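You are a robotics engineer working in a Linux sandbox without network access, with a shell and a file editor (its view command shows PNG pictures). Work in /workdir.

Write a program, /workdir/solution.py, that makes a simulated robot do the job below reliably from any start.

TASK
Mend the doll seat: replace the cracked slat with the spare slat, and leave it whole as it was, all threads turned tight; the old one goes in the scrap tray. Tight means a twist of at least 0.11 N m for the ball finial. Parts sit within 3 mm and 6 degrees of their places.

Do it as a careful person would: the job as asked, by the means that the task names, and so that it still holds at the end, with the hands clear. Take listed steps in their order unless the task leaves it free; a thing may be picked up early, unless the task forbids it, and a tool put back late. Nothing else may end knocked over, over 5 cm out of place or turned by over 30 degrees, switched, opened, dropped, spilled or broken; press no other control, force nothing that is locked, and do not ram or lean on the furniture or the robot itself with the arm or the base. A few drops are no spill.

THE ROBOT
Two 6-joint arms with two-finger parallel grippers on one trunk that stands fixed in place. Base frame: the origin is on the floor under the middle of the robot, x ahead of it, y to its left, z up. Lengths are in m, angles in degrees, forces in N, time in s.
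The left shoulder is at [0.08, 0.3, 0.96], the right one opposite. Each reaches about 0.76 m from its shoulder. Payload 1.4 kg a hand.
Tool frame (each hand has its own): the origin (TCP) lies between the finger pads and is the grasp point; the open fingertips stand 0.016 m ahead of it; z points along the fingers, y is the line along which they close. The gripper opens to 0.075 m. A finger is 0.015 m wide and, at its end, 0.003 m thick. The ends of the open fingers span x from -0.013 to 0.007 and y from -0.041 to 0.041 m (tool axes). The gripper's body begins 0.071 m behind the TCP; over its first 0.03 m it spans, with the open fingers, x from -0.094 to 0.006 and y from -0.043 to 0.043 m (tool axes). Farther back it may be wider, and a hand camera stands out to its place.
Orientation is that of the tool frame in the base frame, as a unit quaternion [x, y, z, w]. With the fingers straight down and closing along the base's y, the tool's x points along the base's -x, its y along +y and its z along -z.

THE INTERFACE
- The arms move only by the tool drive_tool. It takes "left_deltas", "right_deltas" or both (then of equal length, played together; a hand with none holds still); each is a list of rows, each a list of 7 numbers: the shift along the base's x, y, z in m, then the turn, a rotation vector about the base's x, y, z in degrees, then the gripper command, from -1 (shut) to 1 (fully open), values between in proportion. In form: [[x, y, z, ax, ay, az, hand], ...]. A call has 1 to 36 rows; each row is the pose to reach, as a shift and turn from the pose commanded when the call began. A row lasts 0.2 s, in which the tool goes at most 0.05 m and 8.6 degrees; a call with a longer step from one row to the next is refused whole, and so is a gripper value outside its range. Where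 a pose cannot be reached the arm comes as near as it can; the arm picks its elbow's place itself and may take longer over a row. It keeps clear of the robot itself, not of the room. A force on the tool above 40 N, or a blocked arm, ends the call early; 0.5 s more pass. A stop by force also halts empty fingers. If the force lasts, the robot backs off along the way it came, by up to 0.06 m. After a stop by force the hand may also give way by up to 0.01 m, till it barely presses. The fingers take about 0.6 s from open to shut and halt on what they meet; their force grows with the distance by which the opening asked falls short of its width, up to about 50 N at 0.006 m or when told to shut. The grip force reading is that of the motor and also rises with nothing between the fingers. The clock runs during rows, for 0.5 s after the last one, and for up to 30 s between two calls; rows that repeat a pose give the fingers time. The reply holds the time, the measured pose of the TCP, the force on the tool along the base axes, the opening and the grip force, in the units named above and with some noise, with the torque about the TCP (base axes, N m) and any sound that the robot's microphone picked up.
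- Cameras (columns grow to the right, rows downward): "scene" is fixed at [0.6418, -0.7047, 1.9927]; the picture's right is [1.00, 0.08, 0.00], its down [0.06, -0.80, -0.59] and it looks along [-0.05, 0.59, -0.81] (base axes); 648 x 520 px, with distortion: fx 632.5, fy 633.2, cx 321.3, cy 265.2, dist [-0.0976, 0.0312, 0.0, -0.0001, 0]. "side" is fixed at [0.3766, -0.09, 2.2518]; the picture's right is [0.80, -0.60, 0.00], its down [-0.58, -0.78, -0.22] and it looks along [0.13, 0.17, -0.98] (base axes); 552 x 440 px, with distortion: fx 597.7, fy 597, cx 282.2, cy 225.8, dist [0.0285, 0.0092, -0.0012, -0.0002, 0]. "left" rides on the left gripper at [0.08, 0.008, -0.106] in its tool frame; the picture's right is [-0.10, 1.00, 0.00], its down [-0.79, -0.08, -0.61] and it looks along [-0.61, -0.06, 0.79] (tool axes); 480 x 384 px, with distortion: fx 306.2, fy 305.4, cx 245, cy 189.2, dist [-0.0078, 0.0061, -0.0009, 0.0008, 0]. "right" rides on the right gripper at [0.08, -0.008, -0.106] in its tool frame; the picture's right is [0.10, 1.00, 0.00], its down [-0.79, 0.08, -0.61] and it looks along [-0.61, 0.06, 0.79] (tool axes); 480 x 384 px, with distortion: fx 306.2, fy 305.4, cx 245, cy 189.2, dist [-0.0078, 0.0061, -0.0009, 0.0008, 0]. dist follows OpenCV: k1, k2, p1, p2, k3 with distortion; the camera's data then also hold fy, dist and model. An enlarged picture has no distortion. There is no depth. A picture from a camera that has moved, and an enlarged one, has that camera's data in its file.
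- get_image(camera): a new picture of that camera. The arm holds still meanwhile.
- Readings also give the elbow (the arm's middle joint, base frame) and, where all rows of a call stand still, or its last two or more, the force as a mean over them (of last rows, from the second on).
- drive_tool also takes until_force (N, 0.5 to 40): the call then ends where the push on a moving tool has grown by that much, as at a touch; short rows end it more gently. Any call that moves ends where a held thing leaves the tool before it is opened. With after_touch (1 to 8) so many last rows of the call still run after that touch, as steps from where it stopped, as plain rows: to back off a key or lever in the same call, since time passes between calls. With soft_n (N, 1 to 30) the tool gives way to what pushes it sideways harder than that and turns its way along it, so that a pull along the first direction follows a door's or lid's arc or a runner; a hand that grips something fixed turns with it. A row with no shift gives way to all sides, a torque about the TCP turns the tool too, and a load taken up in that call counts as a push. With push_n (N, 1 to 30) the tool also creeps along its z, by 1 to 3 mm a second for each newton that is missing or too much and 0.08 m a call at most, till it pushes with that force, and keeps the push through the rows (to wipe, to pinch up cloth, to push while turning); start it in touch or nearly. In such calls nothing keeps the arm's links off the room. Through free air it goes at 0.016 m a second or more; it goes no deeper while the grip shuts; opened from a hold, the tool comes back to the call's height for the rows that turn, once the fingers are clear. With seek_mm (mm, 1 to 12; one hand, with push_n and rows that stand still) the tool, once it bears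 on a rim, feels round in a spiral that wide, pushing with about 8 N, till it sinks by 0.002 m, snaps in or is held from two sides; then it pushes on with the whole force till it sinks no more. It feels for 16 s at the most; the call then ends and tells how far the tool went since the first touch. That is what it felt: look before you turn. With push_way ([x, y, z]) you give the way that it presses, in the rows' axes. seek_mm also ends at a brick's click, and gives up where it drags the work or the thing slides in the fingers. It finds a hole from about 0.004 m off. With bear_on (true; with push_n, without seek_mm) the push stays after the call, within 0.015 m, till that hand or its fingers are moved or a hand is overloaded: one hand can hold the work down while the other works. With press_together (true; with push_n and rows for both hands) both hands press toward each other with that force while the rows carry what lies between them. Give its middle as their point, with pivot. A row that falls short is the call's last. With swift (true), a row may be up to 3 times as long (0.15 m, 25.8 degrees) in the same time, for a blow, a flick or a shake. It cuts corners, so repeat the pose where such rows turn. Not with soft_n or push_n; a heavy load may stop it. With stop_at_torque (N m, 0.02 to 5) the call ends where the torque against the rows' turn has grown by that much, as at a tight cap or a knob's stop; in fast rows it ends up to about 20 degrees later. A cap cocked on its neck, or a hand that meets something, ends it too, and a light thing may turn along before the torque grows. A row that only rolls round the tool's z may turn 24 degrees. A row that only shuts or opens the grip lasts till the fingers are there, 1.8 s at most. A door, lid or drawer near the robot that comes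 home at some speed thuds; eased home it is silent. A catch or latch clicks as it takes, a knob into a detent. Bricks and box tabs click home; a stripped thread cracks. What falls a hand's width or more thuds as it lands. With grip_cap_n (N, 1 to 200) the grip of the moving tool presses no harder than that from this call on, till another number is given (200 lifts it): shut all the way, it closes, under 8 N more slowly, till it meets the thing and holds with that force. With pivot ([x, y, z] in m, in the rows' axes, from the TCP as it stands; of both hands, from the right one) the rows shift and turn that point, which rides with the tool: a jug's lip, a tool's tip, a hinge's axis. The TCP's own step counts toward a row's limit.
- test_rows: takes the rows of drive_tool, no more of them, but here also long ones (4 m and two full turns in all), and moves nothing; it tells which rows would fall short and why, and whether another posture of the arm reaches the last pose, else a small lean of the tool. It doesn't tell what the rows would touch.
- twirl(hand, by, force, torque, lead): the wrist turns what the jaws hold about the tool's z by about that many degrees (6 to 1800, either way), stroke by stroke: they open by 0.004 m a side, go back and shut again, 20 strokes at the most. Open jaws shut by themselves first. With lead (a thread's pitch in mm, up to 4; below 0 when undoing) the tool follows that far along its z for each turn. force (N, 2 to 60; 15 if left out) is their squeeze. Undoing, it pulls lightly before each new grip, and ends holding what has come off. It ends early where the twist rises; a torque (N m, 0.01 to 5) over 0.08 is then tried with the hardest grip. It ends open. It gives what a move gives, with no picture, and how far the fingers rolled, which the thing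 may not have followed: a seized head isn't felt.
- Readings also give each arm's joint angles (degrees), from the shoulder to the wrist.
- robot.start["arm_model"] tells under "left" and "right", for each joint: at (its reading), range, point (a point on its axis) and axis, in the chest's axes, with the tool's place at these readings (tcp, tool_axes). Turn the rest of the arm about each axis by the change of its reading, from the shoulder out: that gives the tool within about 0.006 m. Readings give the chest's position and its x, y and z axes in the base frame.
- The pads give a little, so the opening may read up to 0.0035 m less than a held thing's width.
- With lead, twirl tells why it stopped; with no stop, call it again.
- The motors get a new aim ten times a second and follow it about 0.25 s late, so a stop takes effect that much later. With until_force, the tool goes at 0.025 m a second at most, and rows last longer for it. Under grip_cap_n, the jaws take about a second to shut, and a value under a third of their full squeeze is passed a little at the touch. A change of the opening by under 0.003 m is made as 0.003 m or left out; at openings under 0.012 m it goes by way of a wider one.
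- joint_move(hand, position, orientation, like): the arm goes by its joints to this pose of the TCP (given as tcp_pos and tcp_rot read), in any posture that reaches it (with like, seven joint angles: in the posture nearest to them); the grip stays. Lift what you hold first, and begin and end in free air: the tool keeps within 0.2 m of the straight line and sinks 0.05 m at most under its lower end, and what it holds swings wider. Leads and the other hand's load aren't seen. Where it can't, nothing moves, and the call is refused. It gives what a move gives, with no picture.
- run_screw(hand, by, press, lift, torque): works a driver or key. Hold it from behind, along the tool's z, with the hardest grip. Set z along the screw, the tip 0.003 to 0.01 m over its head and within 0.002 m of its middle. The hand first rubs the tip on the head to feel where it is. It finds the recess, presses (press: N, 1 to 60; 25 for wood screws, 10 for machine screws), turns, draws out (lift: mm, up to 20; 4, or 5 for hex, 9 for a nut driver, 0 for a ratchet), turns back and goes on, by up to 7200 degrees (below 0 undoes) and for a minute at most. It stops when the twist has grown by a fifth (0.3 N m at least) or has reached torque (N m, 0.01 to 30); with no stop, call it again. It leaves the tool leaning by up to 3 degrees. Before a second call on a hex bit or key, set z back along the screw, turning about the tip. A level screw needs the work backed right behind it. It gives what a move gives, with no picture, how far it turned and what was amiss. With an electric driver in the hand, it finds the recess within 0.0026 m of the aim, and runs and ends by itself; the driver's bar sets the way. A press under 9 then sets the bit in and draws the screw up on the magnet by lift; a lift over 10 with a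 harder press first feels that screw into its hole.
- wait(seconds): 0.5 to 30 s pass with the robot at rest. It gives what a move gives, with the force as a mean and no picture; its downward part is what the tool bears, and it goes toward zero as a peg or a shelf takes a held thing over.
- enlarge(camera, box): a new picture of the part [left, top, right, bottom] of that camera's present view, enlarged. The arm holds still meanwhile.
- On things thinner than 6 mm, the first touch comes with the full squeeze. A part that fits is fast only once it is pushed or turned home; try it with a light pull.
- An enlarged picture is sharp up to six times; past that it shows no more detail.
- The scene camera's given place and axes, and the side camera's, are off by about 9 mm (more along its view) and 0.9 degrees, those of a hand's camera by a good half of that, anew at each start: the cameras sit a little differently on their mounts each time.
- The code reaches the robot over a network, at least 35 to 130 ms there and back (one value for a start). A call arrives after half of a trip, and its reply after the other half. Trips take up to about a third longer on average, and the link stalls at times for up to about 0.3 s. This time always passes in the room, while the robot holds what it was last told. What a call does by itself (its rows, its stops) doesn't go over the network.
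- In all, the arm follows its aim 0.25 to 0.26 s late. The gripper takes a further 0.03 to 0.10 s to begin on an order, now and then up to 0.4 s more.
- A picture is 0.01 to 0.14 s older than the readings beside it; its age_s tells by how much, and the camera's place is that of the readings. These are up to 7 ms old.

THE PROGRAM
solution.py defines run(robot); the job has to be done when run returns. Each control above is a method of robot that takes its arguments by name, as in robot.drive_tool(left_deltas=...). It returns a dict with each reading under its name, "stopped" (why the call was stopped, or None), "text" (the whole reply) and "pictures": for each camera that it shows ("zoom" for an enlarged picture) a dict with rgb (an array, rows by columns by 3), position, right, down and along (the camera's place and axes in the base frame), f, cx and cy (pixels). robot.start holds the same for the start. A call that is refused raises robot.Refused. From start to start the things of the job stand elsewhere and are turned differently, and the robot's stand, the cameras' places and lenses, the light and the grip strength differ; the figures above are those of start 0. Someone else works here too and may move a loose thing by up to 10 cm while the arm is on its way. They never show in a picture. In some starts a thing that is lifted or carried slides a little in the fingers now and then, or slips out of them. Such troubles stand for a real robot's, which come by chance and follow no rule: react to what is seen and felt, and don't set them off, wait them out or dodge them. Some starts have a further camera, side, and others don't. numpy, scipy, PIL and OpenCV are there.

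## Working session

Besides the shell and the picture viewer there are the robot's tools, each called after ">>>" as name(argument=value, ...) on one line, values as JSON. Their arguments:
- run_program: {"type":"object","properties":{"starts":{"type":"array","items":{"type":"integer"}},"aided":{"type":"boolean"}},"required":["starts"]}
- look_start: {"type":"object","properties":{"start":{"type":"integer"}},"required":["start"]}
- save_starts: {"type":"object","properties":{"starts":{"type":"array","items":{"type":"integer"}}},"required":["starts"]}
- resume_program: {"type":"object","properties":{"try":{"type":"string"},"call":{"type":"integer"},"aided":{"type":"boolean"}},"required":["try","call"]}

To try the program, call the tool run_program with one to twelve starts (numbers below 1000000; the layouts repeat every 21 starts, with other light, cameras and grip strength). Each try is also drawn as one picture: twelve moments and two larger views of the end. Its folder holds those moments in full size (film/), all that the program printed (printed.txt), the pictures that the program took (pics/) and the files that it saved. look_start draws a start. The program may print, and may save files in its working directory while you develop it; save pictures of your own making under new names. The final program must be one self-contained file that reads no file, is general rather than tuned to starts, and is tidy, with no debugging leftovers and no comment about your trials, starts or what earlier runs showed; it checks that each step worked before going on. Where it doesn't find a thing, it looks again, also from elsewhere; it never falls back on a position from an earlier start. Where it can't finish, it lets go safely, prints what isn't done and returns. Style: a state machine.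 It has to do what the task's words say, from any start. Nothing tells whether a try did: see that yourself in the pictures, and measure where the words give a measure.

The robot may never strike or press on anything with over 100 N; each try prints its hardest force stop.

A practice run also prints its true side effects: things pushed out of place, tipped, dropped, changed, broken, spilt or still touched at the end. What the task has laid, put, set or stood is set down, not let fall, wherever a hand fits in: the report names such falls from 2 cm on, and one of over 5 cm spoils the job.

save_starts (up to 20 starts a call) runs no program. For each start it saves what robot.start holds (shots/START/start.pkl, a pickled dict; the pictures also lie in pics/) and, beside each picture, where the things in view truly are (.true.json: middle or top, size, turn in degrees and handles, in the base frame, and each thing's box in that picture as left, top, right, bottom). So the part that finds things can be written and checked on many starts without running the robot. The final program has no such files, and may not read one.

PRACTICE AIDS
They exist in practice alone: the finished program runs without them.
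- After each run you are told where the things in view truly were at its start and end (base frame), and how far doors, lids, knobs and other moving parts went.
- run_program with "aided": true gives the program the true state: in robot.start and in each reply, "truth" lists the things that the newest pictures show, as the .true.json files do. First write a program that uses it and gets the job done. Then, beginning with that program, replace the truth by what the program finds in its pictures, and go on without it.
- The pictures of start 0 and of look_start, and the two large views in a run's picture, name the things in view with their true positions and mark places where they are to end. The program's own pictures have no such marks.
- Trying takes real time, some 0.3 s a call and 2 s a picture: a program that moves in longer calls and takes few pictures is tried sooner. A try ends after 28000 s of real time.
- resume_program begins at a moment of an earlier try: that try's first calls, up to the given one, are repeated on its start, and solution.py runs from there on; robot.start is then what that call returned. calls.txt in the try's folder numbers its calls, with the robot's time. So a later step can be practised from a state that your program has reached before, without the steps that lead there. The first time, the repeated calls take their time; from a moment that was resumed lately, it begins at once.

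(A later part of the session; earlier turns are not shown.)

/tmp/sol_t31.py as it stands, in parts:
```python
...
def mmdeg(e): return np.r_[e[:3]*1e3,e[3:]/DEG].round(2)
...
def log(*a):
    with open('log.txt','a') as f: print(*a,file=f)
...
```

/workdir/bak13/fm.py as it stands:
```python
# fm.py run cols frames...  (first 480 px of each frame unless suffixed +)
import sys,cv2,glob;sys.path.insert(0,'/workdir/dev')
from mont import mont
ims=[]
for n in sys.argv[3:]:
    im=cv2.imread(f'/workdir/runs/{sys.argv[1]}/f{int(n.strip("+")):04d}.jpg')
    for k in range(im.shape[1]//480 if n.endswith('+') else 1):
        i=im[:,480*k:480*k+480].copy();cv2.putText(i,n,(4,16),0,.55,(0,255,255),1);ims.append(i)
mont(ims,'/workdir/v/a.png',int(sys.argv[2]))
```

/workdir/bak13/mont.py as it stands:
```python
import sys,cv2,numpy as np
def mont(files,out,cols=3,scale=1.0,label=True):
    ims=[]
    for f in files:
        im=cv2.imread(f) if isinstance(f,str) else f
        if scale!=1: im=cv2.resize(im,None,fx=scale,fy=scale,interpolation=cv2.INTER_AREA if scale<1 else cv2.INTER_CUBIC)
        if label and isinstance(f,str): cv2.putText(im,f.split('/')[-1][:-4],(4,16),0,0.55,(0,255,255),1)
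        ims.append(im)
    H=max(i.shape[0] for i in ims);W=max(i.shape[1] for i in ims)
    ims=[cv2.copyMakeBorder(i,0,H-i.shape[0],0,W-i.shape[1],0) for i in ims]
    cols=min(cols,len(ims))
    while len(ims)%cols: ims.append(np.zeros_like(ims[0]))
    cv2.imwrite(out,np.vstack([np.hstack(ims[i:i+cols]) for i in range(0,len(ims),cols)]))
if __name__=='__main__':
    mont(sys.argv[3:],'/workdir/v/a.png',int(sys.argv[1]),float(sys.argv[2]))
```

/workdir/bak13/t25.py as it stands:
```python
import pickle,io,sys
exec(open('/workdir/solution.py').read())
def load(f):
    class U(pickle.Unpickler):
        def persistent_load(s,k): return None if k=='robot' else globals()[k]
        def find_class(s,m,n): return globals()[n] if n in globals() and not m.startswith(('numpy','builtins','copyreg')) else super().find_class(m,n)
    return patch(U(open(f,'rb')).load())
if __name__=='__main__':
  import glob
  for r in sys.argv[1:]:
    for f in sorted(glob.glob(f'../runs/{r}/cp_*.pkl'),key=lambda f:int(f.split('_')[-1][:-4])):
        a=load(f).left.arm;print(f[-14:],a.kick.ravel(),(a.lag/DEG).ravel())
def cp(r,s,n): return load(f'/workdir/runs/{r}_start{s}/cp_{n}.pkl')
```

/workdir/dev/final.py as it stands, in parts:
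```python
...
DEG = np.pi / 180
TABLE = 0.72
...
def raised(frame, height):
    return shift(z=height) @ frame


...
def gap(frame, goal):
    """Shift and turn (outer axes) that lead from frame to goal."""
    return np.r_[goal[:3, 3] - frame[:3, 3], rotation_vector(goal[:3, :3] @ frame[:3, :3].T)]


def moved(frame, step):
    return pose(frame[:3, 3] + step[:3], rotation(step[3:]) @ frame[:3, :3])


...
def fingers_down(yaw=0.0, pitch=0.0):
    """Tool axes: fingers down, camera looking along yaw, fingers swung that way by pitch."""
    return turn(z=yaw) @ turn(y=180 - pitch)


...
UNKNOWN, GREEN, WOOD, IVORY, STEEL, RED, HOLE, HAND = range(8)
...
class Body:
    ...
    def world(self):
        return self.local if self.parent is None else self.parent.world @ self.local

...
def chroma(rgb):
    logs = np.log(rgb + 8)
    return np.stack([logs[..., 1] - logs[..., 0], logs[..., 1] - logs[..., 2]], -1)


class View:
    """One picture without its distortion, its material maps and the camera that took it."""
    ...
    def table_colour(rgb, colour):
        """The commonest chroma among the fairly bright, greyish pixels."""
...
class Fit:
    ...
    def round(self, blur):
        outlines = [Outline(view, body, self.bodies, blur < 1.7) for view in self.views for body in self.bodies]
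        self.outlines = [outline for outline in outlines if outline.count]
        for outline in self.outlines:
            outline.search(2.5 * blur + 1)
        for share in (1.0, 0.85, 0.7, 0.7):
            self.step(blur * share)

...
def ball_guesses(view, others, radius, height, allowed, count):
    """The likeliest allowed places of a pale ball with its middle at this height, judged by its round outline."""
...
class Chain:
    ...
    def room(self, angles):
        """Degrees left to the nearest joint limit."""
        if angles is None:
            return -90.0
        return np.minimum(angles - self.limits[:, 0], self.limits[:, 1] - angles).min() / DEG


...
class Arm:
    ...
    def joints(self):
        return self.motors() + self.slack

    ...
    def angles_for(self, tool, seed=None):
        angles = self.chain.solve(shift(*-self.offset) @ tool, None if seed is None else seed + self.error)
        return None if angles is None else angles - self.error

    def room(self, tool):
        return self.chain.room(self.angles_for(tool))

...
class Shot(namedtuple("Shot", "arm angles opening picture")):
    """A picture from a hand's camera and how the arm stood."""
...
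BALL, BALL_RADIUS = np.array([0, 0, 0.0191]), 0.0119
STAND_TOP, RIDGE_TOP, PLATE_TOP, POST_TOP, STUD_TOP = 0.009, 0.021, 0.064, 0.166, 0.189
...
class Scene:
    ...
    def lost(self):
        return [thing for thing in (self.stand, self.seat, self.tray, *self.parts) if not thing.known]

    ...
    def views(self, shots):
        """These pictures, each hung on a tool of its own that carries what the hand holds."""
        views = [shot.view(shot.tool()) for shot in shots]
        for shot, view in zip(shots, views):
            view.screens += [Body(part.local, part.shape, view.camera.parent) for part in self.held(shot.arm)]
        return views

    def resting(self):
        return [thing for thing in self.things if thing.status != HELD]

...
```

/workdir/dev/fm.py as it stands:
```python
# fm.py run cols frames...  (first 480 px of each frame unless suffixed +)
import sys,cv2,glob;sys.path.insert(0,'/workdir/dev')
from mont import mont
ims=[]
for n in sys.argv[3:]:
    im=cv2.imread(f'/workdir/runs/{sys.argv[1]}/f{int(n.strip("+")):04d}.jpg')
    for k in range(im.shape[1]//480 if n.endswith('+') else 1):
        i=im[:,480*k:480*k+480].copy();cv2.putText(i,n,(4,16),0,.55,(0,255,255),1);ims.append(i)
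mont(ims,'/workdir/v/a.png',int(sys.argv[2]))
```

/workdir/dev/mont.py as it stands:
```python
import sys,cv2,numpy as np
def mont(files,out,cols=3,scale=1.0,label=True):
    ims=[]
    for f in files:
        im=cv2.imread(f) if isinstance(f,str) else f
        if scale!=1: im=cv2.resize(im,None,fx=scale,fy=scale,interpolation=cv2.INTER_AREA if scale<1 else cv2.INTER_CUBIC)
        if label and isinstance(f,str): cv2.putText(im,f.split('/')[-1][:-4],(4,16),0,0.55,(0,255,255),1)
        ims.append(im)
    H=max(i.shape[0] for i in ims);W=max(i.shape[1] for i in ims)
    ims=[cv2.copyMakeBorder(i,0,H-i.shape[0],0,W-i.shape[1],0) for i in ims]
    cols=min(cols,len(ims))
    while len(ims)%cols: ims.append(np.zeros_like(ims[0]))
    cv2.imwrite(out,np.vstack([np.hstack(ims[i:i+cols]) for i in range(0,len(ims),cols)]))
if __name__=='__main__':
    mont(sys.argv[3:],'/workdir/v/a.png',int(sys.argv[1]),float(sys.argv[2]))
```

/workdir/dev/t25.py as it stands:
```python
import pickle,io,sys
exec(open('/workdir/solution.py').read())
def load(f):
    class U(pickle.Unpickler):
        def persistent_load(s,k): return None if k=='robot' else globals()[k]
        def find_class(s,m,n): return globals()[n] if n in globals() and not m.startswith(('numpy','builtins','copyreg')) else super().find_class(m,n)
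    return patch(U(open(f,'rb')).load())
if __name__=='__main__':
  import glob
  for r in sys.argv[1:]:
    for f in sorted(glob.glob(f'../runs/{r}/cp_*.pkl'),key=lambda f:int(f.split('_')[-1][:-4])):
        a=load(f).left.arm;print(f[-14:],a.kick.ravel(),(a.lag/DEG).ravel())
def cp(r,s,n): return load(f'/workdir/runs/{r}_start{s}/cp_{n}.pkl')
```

```bash
cd /workdir/dev; cat t48.py | head -30; cat > t64.py <<'E'
from t25 import *
from mont import mont
r,s,n=sys.argv[1],int(sys.argv[2]),int(sys.argv[3])
sh,T=pickle.load(open(f'../runs/{r}_start{s}/views_{n}.pkl','rb'))
ims=[p['rgb'][...,::-1].copy() for _,_,_,p in sh]
sh,T=pickle.load(open(f'../runs/{r}_start{s}/views_1024.pkl','rb'))
ims+=[p['rgb'][...,::-1].copy() for _,_,_,p in sh]
for k in (1084,1086,1046): 
    im=cv2.imread(f'../runs/{r}_start{s}/f{k:04d}.jpg')
    if im is not None: ims.append(im[:,:480])
mont(ims,'/workdir/v/a.png',3)
E
python3 t64.py 068 45 1102; ls ../runs/068_start45/f10[4-9]*
```

```text
exec(open('t36.py').read().split("if __name__")[0])
import time
for r,s,n,c in (('054',12,1018,965),('054',3,1307,1254)):
    S,T=pickle.load(open(f'/workdir/runs/{r}_start{s}/shots_{n}.pkl','rb'));j=cp(r,s,c);j.link.call=None
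    arms={a.side:a for a in j.scene.arms};shots=[Shot(arms[k],a,o,p) for k,a,o,p in S]
    t=time.time();print(r,s,n,[(p.name,(p.last_seen*1e3).round()) for p in j.scene.lost])
    try: replay(j,shots)
    except Trouble as e: print(e)
    print('    truth',[(t['name'],t['centre'],t['yaw'],t['tilt']) for t in T if ('finial' in t['name']) and t['centre'][2]<.8],round(time.time()-t))
../runs/068_start45/f1041.jpg
../runs/068_start45/f1043.jpg
../runs/068_start45/f1046.jpg
../runs/068_start45/f1051.jpg
../runs/068_start45/f1053.jpg
../runs/068_start45/f1055.jpg
../runs/068_start45/f1071.jpg
../runs/068_start45/f1073.jpg
../runs/068_start45/f1075.jpg
../runs/068_start45/f1077.jpg
../runs/068_start45/f1079.jpg
../runs/068_start45/f1084.jpg[ WARN:0@1.222] global loadsave.cpp:275 findDecoder imread_('../runs/068_start45/f1086.jpg'): can't open/read file: check file path/integrity
```

View /workdir/v/a.png

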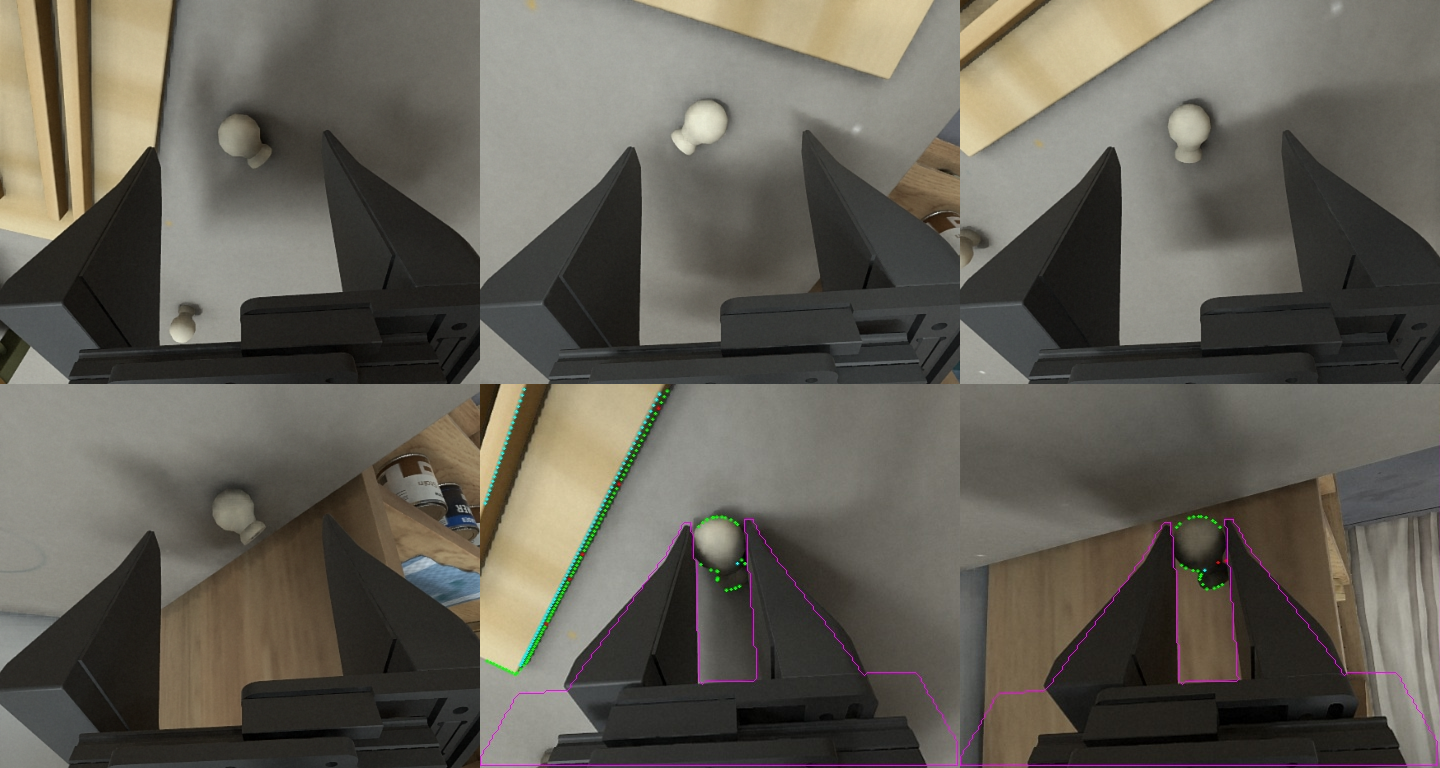

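```bash
cd /workdir/dev; cat > t65.py <<'E'
from t25 import *
from mont import mont
r,s,n=sys.argv[1],int(sys.argv[2]),int(sys.argv[3])
j=cp(r,s,n);sc=j.scene;j.link.call=None
S,T=pickle.load(open(f'../runs/{r}_start{s}/views_{n}.pkl','rb'))
arms={a.side:a for a in sc.arms};shots=[Shot(arms[k],a,o,p) for k,a,o,p in S]
p=sc.lost[0];V=sc.views(shots);ims=[]
print(p.name,p.last_seen,p.stray,arms['left'].neutral)
for v in V:
    for fl in (STAND_TOP/2,PLATE_TOP): print([(round(a,3),(b*1e3).round()) for a,b in ball_guesses(v,sc.resting(),BALL_RADIUS,TABLE+fl+BALL_RADIUS,p.may_be_at,2)])
    ims.append((np.dstack([v.maps[IVORY],v.maps[GREEN],v.maps[WOOD]])*255).astype(np.uint8))
    print('neutral here',View.table_colour(v.rgb,chroma(v.rgb)))
mont(ims,'/workdir/v/a.png',3)
E
python3 t65.py 068 45 1102
```

```text
left finial [0.43 0.48] 0.27 [-0.    0.05]
[(0.803, array([363., 400., 736.])), (0.779, array([408., 364., 736.]))]
[(0.81, array([378., 432., 796.])), (0.301, array([392., 490., 796.]))]
neutral here [-0.01  0.06]
[(0.521, array([415., 478., 736.])), (0.296, array([288., 619., 736.]))]
[(0.279, array([330., 513., 796.])), (0.212, array([402., 457., 796.]))]
neutral here [-0.    0.05]
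[(0.777, array([416., 477., 736.])), (0.227, array([408., 366., 736.]))]
[(0.314, array([387., 469., 796.])), (0.178, array([427., 494., 796.]))]
neutral here [-0.    0.05]
```

View /workdir/v/a.png

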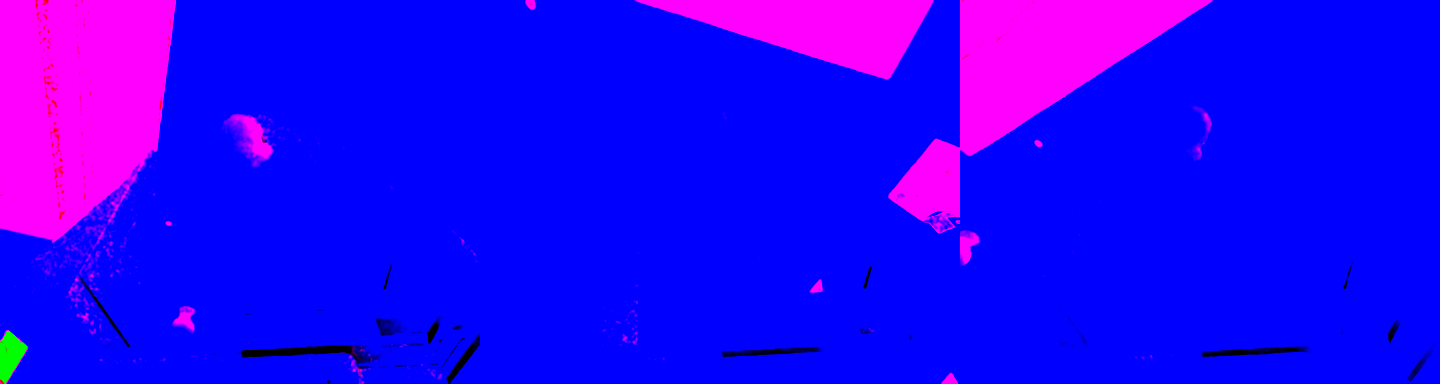

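```bash
cd /workdir/dev; cat > t66.py <<'E'
from t25 import *
import glob,re
for r,s in (('068',45),('068',44),('068',54),('067',38)):
    L=open(f'../runs/{r}_start{s}/log.txt').read().split('\n')
    for i,l in enumerate(L):
        if 'TROUBLE' in l and 'cannot reach' in l and 'park' in l:
            n=int(L[i+1].split()[2]);pl=[x for x in L[:i] if ' place [' in x][-1];n0=int([x for x in L[:i] if x.startswith('## cp')][-1].split()[2])
            v=np.array(list(map(float,re.findall(r'-?\d+\.\d*',pl))))
            for nn in (n0,n):
                j=cp(r,s,nn);w=j.left;p=w.load;a=w.arm
                place=j.scene.stand.world@moved(np.eye(4),np.r_[v[:3]/1e3,v[3:]*DEG])
                for h in (0,.018,.03):
                    ang=a.angles_for(raised(place,h)@p.grip)
                    print(s,nn,h,None if ang is None else (ang/DEG).round(),round(a.chain.room(ang),1),end=' | ')
                print('\n     now',(a.joints()/DEG).round(),mmdeg(gap(fingers_down(),p.grip)))
print((a.chain.limits/DEG).T)
E
python3 t66.py
```

```text
45 149 0 [-37.  80.  28.  72.  89.  57.] 15.6 | 45 149 0.018 [-37.  79.  26.  75.  89.  57.] 12.6 | 45 149 0.03 [-37.  79.  24.  78.  89.  57.] 10.0 | 
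     now [15. 21. 88. 71. 90. 78.] [-0.31 -0.27 25.19  0.08 -0.38 77.21]
45 158 0 [-36.  81.  28.  73.  89.  57.] 15.0 | 45 158 0.018 [-36.  80.  25.  76.  89.  57.] 11.8 | 45 158 0.03 [-36.  80.  23.  79.  89.  57.] 9.1 | 
     now [-37.  79.  22.  79.  89.  57.] [-0.39 -0.68 26.05  0.26 -0.27 77.19]
45 1046 0 [-21.  73.  50.  77.  98. -22.] 11.5 | 45 1046 0.018 [-21.  71.  50.  79.  98. -22.] 9.3 | 45 1046 0.03 [-21.  70.  50.  80.  98. -22.] 7.8 | 
     now [-30.  57.  75.  43. 134.  80.] [  -6.45   -8.78   18.18  105.83   77.77 -102.08]
45 1055 0 [-21.  77.  43.  82.  98. -21.] 6.0 | 45 1055 0.018 [-21.  75.  43.  84.  98. -21.] 4.0 | 45 1055 0.03 [-21.  74.  43.  86.  98. -21.] 2.4 | 
     now [-21.  71.  47.  82.  98. -22.] [  -6.85   -9.4    18.23  107.16   77.26 -100.12]
44 155 0 [-14.  77.  35.  66.  90.   2.] 21.9 | 44 155 0.018 [-14.  76.  34.  69.  90.   2.] 19.1 | 44 155 0.03 [-14.  75.  32.  71.  90.   2.] 16.9 | 
     now [ 1. 22. 87. 68. 92. 81.] [-0.3   0.04 23.63 -0.4  -0.41 83.39]
44 164 0 [-14.  77.  35.  66.  91.   2.] 22.3 | 44 164 0.018 [-14.  76.  34.  68.  91.   2.] 19.5 | 44 164 0.03 [-14.  75.  32.  71.  91.   2.] 17.4 | 
     now [-14.  74.  34.  70.  91.   2.] [-0.34 -0.08 23.89 -0.4  -0.31 83.18]
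54 185 0 [-10.  78.  31.  59.  88.   3.] 28.8 | 54 185 0.018 [-10.  77.  29.  62.  88.   3.] 25.7 | 54 185 0.03 [-10.  77.  26.  65.  88.   3.] 23.2 | 
     now [ 9. 36. 65. 77. 99. 87.] [  0.38  -0.54  25.98  11.24  -4.41 139.32]
54 194 0 [-10.  81.  26.  62.  88.   3.] 23.9 | 54 194 0.018 [-10.  80.  23.  66.  88.   3.] 20.9 | 54 194 0.03 [-10.  81.  19.  69.  88.   3.] 16.8 | 
     now [-9. 76. 28. 64. 88.  3.] [  0.1   -0.34  25.72  10.44  -4.38 139.31]
54 199 0 [-12.  75.  38.  64.  97.  91.] 23.8 | 54 199 0.018 [-12.  74.  36.  67.  97.  91.] 21.0 | 54 199 0.03 [-12.  73.  35.  69.  97.  91.] 18.9 | 
     now [-9. 76. 28. 64. 88.  3.] [  0.1   -0.34  25.72  10.44  -4.38 139.31]
54 214 0 [-11.  81.  26.  70.  98.  92.] 17.7 | 54 214 0.018 [-11.  80.  23.  74.  98.  92.] 14.3 | 54 214 0.03 [-11.  80.  20.  77.  98.  92.] 11.0 | 
     now [-11.  75.  31.  70.  97.  92.] [  0.05  -0.16  25.56  10.89  -3.63 139.3 ]
38 1233 0 [-22.  83.  28.  70. 111. -78.] 18.3 | 38 1233 0.018 [-22.  82.  28.  72. 111. -78.] 16.2 | 38 1233 0.03 [-22.  81.  27.  74. 111. -78.] 14.4 | 
     now [-43.  33. 116.  42.  91.   2.] [-10.43   2.11  15.29 -74.6  -58.37  61.27]
38 1242 0 None -90.0 | 38 1242 0.018 None -90.0 | 38 1242 0.03 None -90.0 | 
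     now [-22.  76.  35.  66. 112. -77.] [-10.64   2.17  15.25 -73.74 -58.84  60.58]
[[-148.  -88.    2.  -88.    2. -118.]
 [ 173.  118.  175.   88.  178.  118.]]
```

```bash
cd /workdir/runs; for s in 47 48 51 54 55; do echo == $s; grep -B7 -A2 "TROUBLE" 068_start$s/log.txt | grep -v "park Trouble('the left arm cannot" | cut -c1-200 | grep -v "align\|^--" | head -42; done | head -150
```

```text
== 47
      look#510 [-0.2  0.1  0.8  1.2 -0.3  0.6] seat [408. 143.] -15 seat:14/15 stand:1/1 tray:174/190 cracke:43/72 topsla:2/10 toprai:13/14 rightf:10/12 leftfi:7/8
      look#513 [-0.2  0.3  1.1  1.7 -0.4  0.7] seat [409. 142.] -17 seat:20/36 tray:221/279 cracke:132/254 topsla:12/32 toprai:13/14 rightf:19/21 leftfi:8/8
946 sink 15.5 of 17.2
948 sink 0.6 of 17.2
      look#518 [-0.1  0.7  0.6  1.2 -0.1  0.4] seat [409. 142.] -17 tray:102/107 cracke:38/73 middle:0/1 topsla:3/12 toprai:11/12 rightf:16/16 leftfi:10/10
      truth ('cracked', 620, -117, 754, 125.0, 167)
   REPLY 520 right hand out of reach, approached as far as the arm can row 1 (row 1: the arm can't take that pose from this posture; short by 0.01 m and 0.0 degrees)
TROUBLE 953.2 scrap Trouble("the right arm was stopped: row 1 (row 1: the arm can't take that pose from this posture; short by 0.01 m and 0.0 degrees)") ['scrap', 'lay_in_tray', 'move', 'go']
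## cp 521 recover  t=953.2
## cp 529 fetch spare slat t=970.1
      look#748 [-0.3 -0.9 -0.3  0.2 -1.   0.4] seat [403. 147.] -14 seat:333/384 tray:163/210 rightf:20/22 spares:66/85
1194 sunk (0, 0) [ 2.86  0.63 -9.24  0.55  3.16  0.15] [ -5.82 -12.66]
      truth ('doll se', 385, 90, 815, -15.0, 0) ('spare s', 402, 148, 902, -14.0, 1)
      look#750 [-0.4 -1.6 -0.3 -0.7 -0.5  0.4] seat [406. 148.] -14 seat:160/165 tray:67/110 rightf:18/19 spares:10/12
1198 home [ 4.75 -0.4  77.12 -0.53 -4.76 -0.01]
      truth ('doll se', 388, 90, 817, -15.0, 2) ('spare s', 407, 146, 890, -14.0, 13)
      look#752 [-0.4 -1.6 -0.3 -0.7 -0.5  0.4] seat [416. 144.] -12 seat:58/155 tray:69/91 rightf:11/13 spares:0/3
TROUBLE 1201.7 fit Missing('the seat is not to be seen') ['fit', 'slide_home', 'look', 'look']
## cp 752 recover  t=1201.7
## cp 757 search seat t=1211.2
== 48
      look#561 [-0.4  1.5 -0.8  1.8 -0.   3.2] seat [492. 257.] 3 seat:0/2 cracke:67/71
      look#563 [-0.4  1.8 -1.5  2.1  0.1  3.2] seat [492. 257.] 3 cracke:72/73
      look#570 [-0.4  1.  -1.4  2.8  0.   3.2] seat [492. 257.] 3 seat:0/5 cracke:67/69
## cp 570 recover  t=998.9
## cp 575 hand_over cracked slat t=1009.6
      look#580 [-0.6 -0.4  0.4  3.4  0.4  0.8] seat [492. 257.] 3 tray:7/7 cracke:158/162
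      look#584 [-0.4  0.5  2.4 -0.6  0.   3.3] seat [495. 258.] 3 seat:22/22 cracke:25/25
      look#586 [-0.4  0.5  2.2 -0.3 -0.   3.3] seat [493. 258.] 3 seat:4/4 cracke:53/53
      look#588 [-0.3  1.   0.9  0.4  0.1  3.3] seat [493. 258.] 3 cracke:65/69
      look#590 [-0.3  1.   0.7  0.7  0.1  3.3] seat [493. 258.] 3 cracke:45/46
## cp 590 recover  t=1028.6
## cp 595 hand_over cracked slat t=1039.7
== 51
      look#1393 [ 1.  -1.2  0.8 -0.8  1.4 -0.6] seat [433. 121.] -13 rightf:18/18
      look#1396 [ 1.  -1.2  0.8 -0.8  1.4 -0.6] seat [433. 121.] -13 stand:0/5 rightf:53/102
2177 orient 53 102 103 103 [ 9.5   1.36 -8.17 -2.1   5.24 -1.88]
## cp 1396 park right finial t=2177.1
2177 place [ 40.01 310.01   2.   -18.11   4.32 162.43]
      look#1401 [-0.8 -1.5  1.2 -1.2 -1.5 -1.2] seat [431. 122.] -13 seat:4/4 stand:74/74 rightf:16/19
      look#1403 [-0.8 -1.5  1.2 -1.2 -1.5 -1.2] seat [431. 122.] -13 stand:10/23 rightf:11/16
TROUBLE 2197.1 park Missing('the slat stand is not to be seen') ['park', 'set_down', 'travel', 'look', 'look']
## cp 1403 recover  t=2197.1
## cp 1408 search slat stand t=2205.2
== 54
372 lift 16.5
      truth ('doll se', 453, 123, 815, -68.0, 0) ('ball fi', 482, 211, 931, 45.0, 2) ('ball fi', 535, 78, 916, -68.0, 0)
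## cp 185 park right finial t=374.5
374 place [180.   190.    -0.    -0.05  -0.13 -75.01]
      look#190 [-0.2 -0.3  0.6  2.   1.9 -4.5] seat [512. 150.] -66 tray:0/26 rightf:17/17
      look#192 [-0.2 -0.3  0.6  2.   1.9 -4.5] seat [512. 150.] -66 rightf:17/18
      look#194 [-0.2 -0.3  0.6  2.   1.9 -4.5] seat [512. 150.] -66 rightf:96/104
## cp 194 recover  t=385.1
## cp 199 park right finial t=392.9
393 place [180.   190.    -0.    -0.12  -0.06  15.03]
      look#210 [-0.5 -0.5  0.6  2.6  1.3 -4.4] seat [512. 150.] -66 stand:81/81 rightf:11/14
      look#212 [-0.8 -0.3  0.6  2.2  0.8 -4.5] seat [512. 150.] -66 stand:84/84 rightf:14/15
      look#214 [-0.8 -0.3  0.7  2.3  0.8 -4.5] seat [512. 150.] -66 stand:85/85 rightf:103/104
## cp 214 recover  t=406.8
## cp 219 park right finial t=414.4
      look#619 [-0.1  0.3 -1.1  0.4  0.1  3.8] seat [484. 126.] -46 cracke:61/61
      look#621 [-0.3  1.1  0.5 -2.  -0.1  3.8] seat [484. 126.] -46 cracke:43/62
      look#623 [-0.3  1.  -0.1 -1.3 -0.   3.8] seat [484. 126.] -46 cracke:46/46
## cp 623 recover  t=1023.8
## cp 628 hand_over cracked slat t=1034.4
1064 tray place [  0.     0.     0.     0.     0.   -22.23] 0.02
      look#655 [ 0.8  0.4  0.1  0.4 -0.   3.6] seat [484. 126.] -46 stand:34/34 tray:33/39 cracke:60/66 middle:9/10 topsla:16/20 toprai:13/16 leftfi:13/13 spares:18/18
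      look#657 [0.7 0.4 0.  0.1 1.6 3.5] seat [486. 125.] -46 seat:7/7 tray:52/58 cracke:57/59
      look#660 [ 0.5  0.4 -0.4 -0.7  2.6  3.6] seat [488. 123.] -46 seat:7/7 tray:128/140 cracke:122/240
1114 sink 5.9 of 28.2
      look#664 [ 1.3  0.5 -0.1  0.   0.5  4.4] seat [488. 123.] -46 stand:28/33 tray:96/96 cracke:57/60 topsla:5/6 toprai:10/11 leftfi:14/15
      truth ('cracked', 724, 2, 764, 106.0, 124)
TROUBLE 1115.1 scrap Trouble('the cracked slat is not down in the tray') ['scrap', 'lay_in_tray']
## cp 664 recover  t=1115.1
## cp 669 scrap cracked slat t=1123.0
== 55
      look#585 [-0.2  0.4 -0.7 -1.2 -1.5 -3.8] seat [463. 147.] -59 seat:33/33 stand:69/104 spares:52/60
      look#592 [-0.   0.5 -0.6 -1.1 -1.3 -4.1] seat [463. 147.] -59 seat:36/36 stand:72/105 spares:50/62
      look#599 [-0.1  0.4 -0.6 -1.2 -1.3 -4. ] seat [464. 147.] -59 seat:36/38 stand:71/105 spares:48/62
TROUBLE 1033.4 fetch Missing('the spare slat is not between the fingers') ['fetch', 'take', 'close_on', 'clasp']
## cp 600 recover  t=1033.4
## cp 608 search spare slat t=1049.5
1578 home [ 2.06  0.37  2.42  0.19 -0.19  0.  ]
      truth ('doll se', 408, 122, 815, -59.0, 0) ('back sl', 458, 153, 835, -59.0, 0) ('back sl', 459, 153, 871, -59.0, 2)
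      look#1056 [-0.7 -0.2 -0.6 -1.8 -1.9 -2.9] seat [460. 148.] -57 seat:125/131 tray:21/22 topsla:17/17 spares:1/1
## cp 1056 fetch top rail t=1581.7
1582 fetch by left [-35.    0.   19.5   0.  -10.    0. ]
      look#1061 [-1.1  0.3 -1.2 -1.6 -3.3 -3.7] seat [462. 150.] -58 seat:65/80 stand:58/58 tray:27/27 toprai:53/55 leftfi:13/13 spares:3/3
      look#1063 [-1.1  0.3 -1.2 -1.6 -3.3 -3.7] seat [460. 150.] -58 seat:18/18 stand:89/89 toprai:13/83 rightf:38/38 leftfi:8/8
TROUBLE 1591.0 fetch Missing('the top rail is not to be seen') ['fetch', 'take', 'close_on', 'travel', 'look', 'look']
## cp 1063 recover  t=1591.0
## cp 1071 search top rail t=1608.4
```

```bash
cd /workdir/dev; grep -n "" ../runs/068_start47/log.txt | awk '/fit spare slat/,/search seat/' | cut -c1-170 | head -60; python3 fm.py 068_start47 3 739+ 743+ 748+
```

```text
406:## cp 636 fit spare slat t=1086.6
407:      look#639 [-0.3 -0.6 -0.7  0.3 -0.7  0.4] seat [405. 146.] -15 seat:73/77 tray:100/108 rightf:18/19 spares:39/39
408:      look#641 [-0.3 -0.6 -0.6  0.3 -0.8  0.4] seat [405. 146.] -15 seat:92/104 tray:89/103 rightf:18/19 spares:43/43
409:      look#644 [-0.2 -0.6 -0.6  0.3 -0.9  0.4] seat [405. 146.] -15 seat:264/300 tray:123/142 rightf:20/21 spares:140/142
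410:1099 align [ 0.12 -0.96 -4.14  0.43 -0.29 -0.  ]
411:      look#646 [-0.2 -0.7 -0.5  0.3 -0.8  0.5] seat [405. 146.] -15 seat:97/108 tray:95/109 rightf:16/18 spares:40/40
412:1104 align [-1.35 -0.82 -0.48  0.05  0.23  0.08]
413:      look#653 [-0.1 -0.7 -0.4  0.3 -0.7  0.5] seat [405. 145.] -15 seat:97/110 tray:89/103 rightf:17/18 spares:37/37
414:1110 align [ 0.22 -0.37 -0.47  0.11 -0.08 -0.14]
415:      look#657 [-0.3 -0.6 -0.6  0.1 -1.   0.3] seat [405. 146.] -15 seat:282/331 tray:127/167 rightf:19/21 spares:99/118
416:1113 align [ 0.77  2.09  5.26 -1.25 -4.82  0.45]
417:      look#661 [-0.3 -0.5 -0.5  0.2 -0.9  0.2] seat [404. 147.] -15 seat:320/360 tray:155/182 rightf:20/21 spares:72/90
418:1117 align [ 1.33 -0.61 -1.96 -0.25  0.22  0.5 ]
419:      look#670 [-0.2 -0.7 -0.5  0.2 -0.7  0.3] seat [404. 147.] -15 seat:320/361 tray:150/182 rightf:19/21 spares:78/99
420:1124 align [ 0.45  0.26 -0.14 -0.24  0.18  0.01]
421:      look#679 [-0.2 -0.7 -0.4  0.2 -0.7  0.3] seat [404. 146.] -15 seat:308/351 tray:147/183 rightf:16/19 spares:78/99
422:1131 align [-0.47  0.47 -0.26 -0.22  0.47  0.  ]
423:      look#688 [-0.2 -0.7 -0.4  0.2 -0.6  0.4] seat [404. 147.] -15 seat:307/353 tray:151/180 rightf:20/21 spares:79/100
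424:1139 align [-0.17  0.28 -0.13 -0.29  0.34 -0.1 ]
425:      look#692 [-0.2 -0.7 -0.4  0.2 -0.7  0.5] seat [404. 147.] -15 seat:315/360 tray:157/185 rightf:20/21 spares:80/106
426:1141 align [ 0.2   0.12  0.18 -0.45  0.01 -0.03]
427:      look#696 [-0.1 -0.8 -0.4  0.2 -0.6  0.4] seat [404. 147.] -15 seat:329/368 tray:123/152 rightf:21/21 spares:97/100
428:1144 half [ 0.95  0.08  4.78 -0.49 -2.01  0.7 ] [2.53 7.01]
429:      truth ('doll se', 385, 90, 815, -15.0, 0) ('spare s', 399, 148, 910, -15.0, 1)
430:      look#700 [-0.1 -0.8 -0.3  0.2 -0.8  0.5] seat [404. 147.] -15 seat:330/369 tray:134/162 rightf:21/22 spares:90/94
431:1148 sunk (0, 0) [ 4.34  0.89 -2.39  0.35 -1.9   0.79] [-4.45 -0.33]
432:      truth ('doll se', 385, 90, 815, -15.0, 0) ('spare s', 403, 147, 902, -15.0, 1)
433:      look#705 [-0.2 -0.8 -0.3  0.2 -0.8  0.6] seat [404. 147.] -15 seat:258/297 tray:120/136 rightf:17/18 spares:135/139
434:1156 align [ 0.35  0.5   0.02 -0.   -0.34  0.35]
435:      look#709 [-0.4 -0.8 -0.4  0.1 -1.   0.5] seat [404. 146.] -15 seat:280/333 tray:136/169 rightf:18/20 spares:67/83
436:1161 align [ 2.42  0.79  6.5  -1.67 -5.52  0.06]
437:      look#713 [-0.4 -0.8 -0.3  0.1 -0.9  0.3] seat [403. 147.] -14 seat:326/368 tray:154/181 rightf:20/20 spares:78/101
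438:1164 align [ 0.36  0.45 -0.97  0.14  0.43  0.72]
439:      look#722 [-0.3 -0.9 -0.3  0.1 -0.7  0.4] seat [403. 147.] -14 seat:322/365 tray:160/184 rightf:19/21 spares:77/94
440:1172 align [ 0.99 -0.08 -1.34  0.06  0.47 -0.1 ]
441:      look#731 [-0.2 -0.8 -0.3  0.2 -0.7  0.4] seat [403. 147.] -14 seat:329/373 tray:152/183 rightf:19/21 spares:78/100
442:1179 align [-0.15  0.31  0.79 -0.07  0.36  0.02]
443:      look#740 [-0.2 -0.8 -0.3  0.2 -0.7  0.5] seat [403. 147.] -14 seat:329/373 tray:161/185 rightf:20/22 spares:79/105
444:1186 align [-0.25  0.07  0.36 -0.07  0.55  0.03]
445:      look#744 [-0.2 -0.9 -0.3  0.2 -0.8  0.4] seat [403. 147.] -14 seat:369/435 tray:162/210 rightf:18/22 spares:118/157
446:1189 half [-6.55  1.1  -5.45  1.45  8.2  -0.36] [  3.56 -14.33]
447:      truth ('doll se', 385, 90, 815, -15.0, 0) ('spare s', 398, 149, 908, -14.0, 1)
448:      look#748 [-0.3 -0.9 -0.3  0.2 -1.   0.4] seat [403. 147.] -14 seat:333/384 tray:163/210 rightf:20/22 spares:66/85
449:1194 sunk (0, 0) [ 2.86  0.63 -9.24  0.55  3.16  0.15] [ -5.82 -12.66]
450:      truth ('doll se', 385, 90, 815, -15.0, 0) ('spare s', 402, 148, 902, -14.0, 1)
451:      look#750 [-0.4 -1.6 -0.3 -0.7 -0.5  0.4] seat [406. 148.] -14 seat:160/165 tray:67/110 rightf:18/19 spares:10/12
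452:1198 home [ 4.75 -0.4  77.12 -0.53 -4.76 -0.01]
453:      truth ('doll se', 388, 90, 817, -15.0, 2) ('spare s', 407, 146, 890, -14.0, 13)
454:      look#752 [-0.4 -1.6 -0.3 -0.7 -0.5  0.4] seat [416. 144.] -12 seat:58/155 tray:69/91 rightf:11/13 spares:0/3
455:TROUBLE 1201.7 fit Missing('the seat is not to be seen') ['fit', 'slide_home', 'look', 'look']
456:## cp 752 recover  t=1201.7
457:## cp 757 search seat t=1211.2
461:## cp 810 fit spare slat t=1299.2
462:      look#813 [-0.3 -0.2 -0.  -0.8 -0.5  0.4] seat [423. 140.] -16 seat:72/74 tray:105/117 spares:26/35
463:      look#815 [-0.3 -0.3 -0.1 -0.6 -0.5  0.5] seat [423. 139.] -16 seat:75/95 tray:101/115 rightf:4/4 spares:30/39
464:      look#818 [-0.2 -0.4 -0.1 -0.5 -0.7  0.4] seat [423. 139.] -16 seat:227/276 tray:172/201 rightf:4/4 spares:129/132
465:1310 align [ -2.69  -0.29 -16.35   3.33  13.18   0.21]
466:      look#820 [-0.5 -0.5  0.1 -0.2 -1.   0.5] seat [422. 139.] -16 seat:104/110 tray:82/97 rightf:15/18 spares:33/33
467:1314 align [-2.64  1.99  1.1  -0.06 -0.53  0.7 ]
468:      look#827 [-0.5 -0.6  0.  -0.1 -1.2  0.5] seat [422. 138.] -16 seat:100/115 tray:85/95 rightf:20/20 spares:35/35[ WARN:0@0.015] global loadsave.cpp:275 findDecoder imread_('/workdir/runs/068_start47/f0739.jpg'): can't open/read file: check file path/integrity
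Traceback (most recent call last):
  File "/workdir/dev/fm.py", line 7, in <module>
    for k in range(im.shape[1]//480 if n.endswith('+') else 1):
                   ^^^^^^^^
AttributeError: 'NoneType' object has no attribute 'shape'
```

```bash
cd /workdir/dev; python3 fm.py 068_start47 3 740+ 744+ 748+
```

```text
(no output)
```

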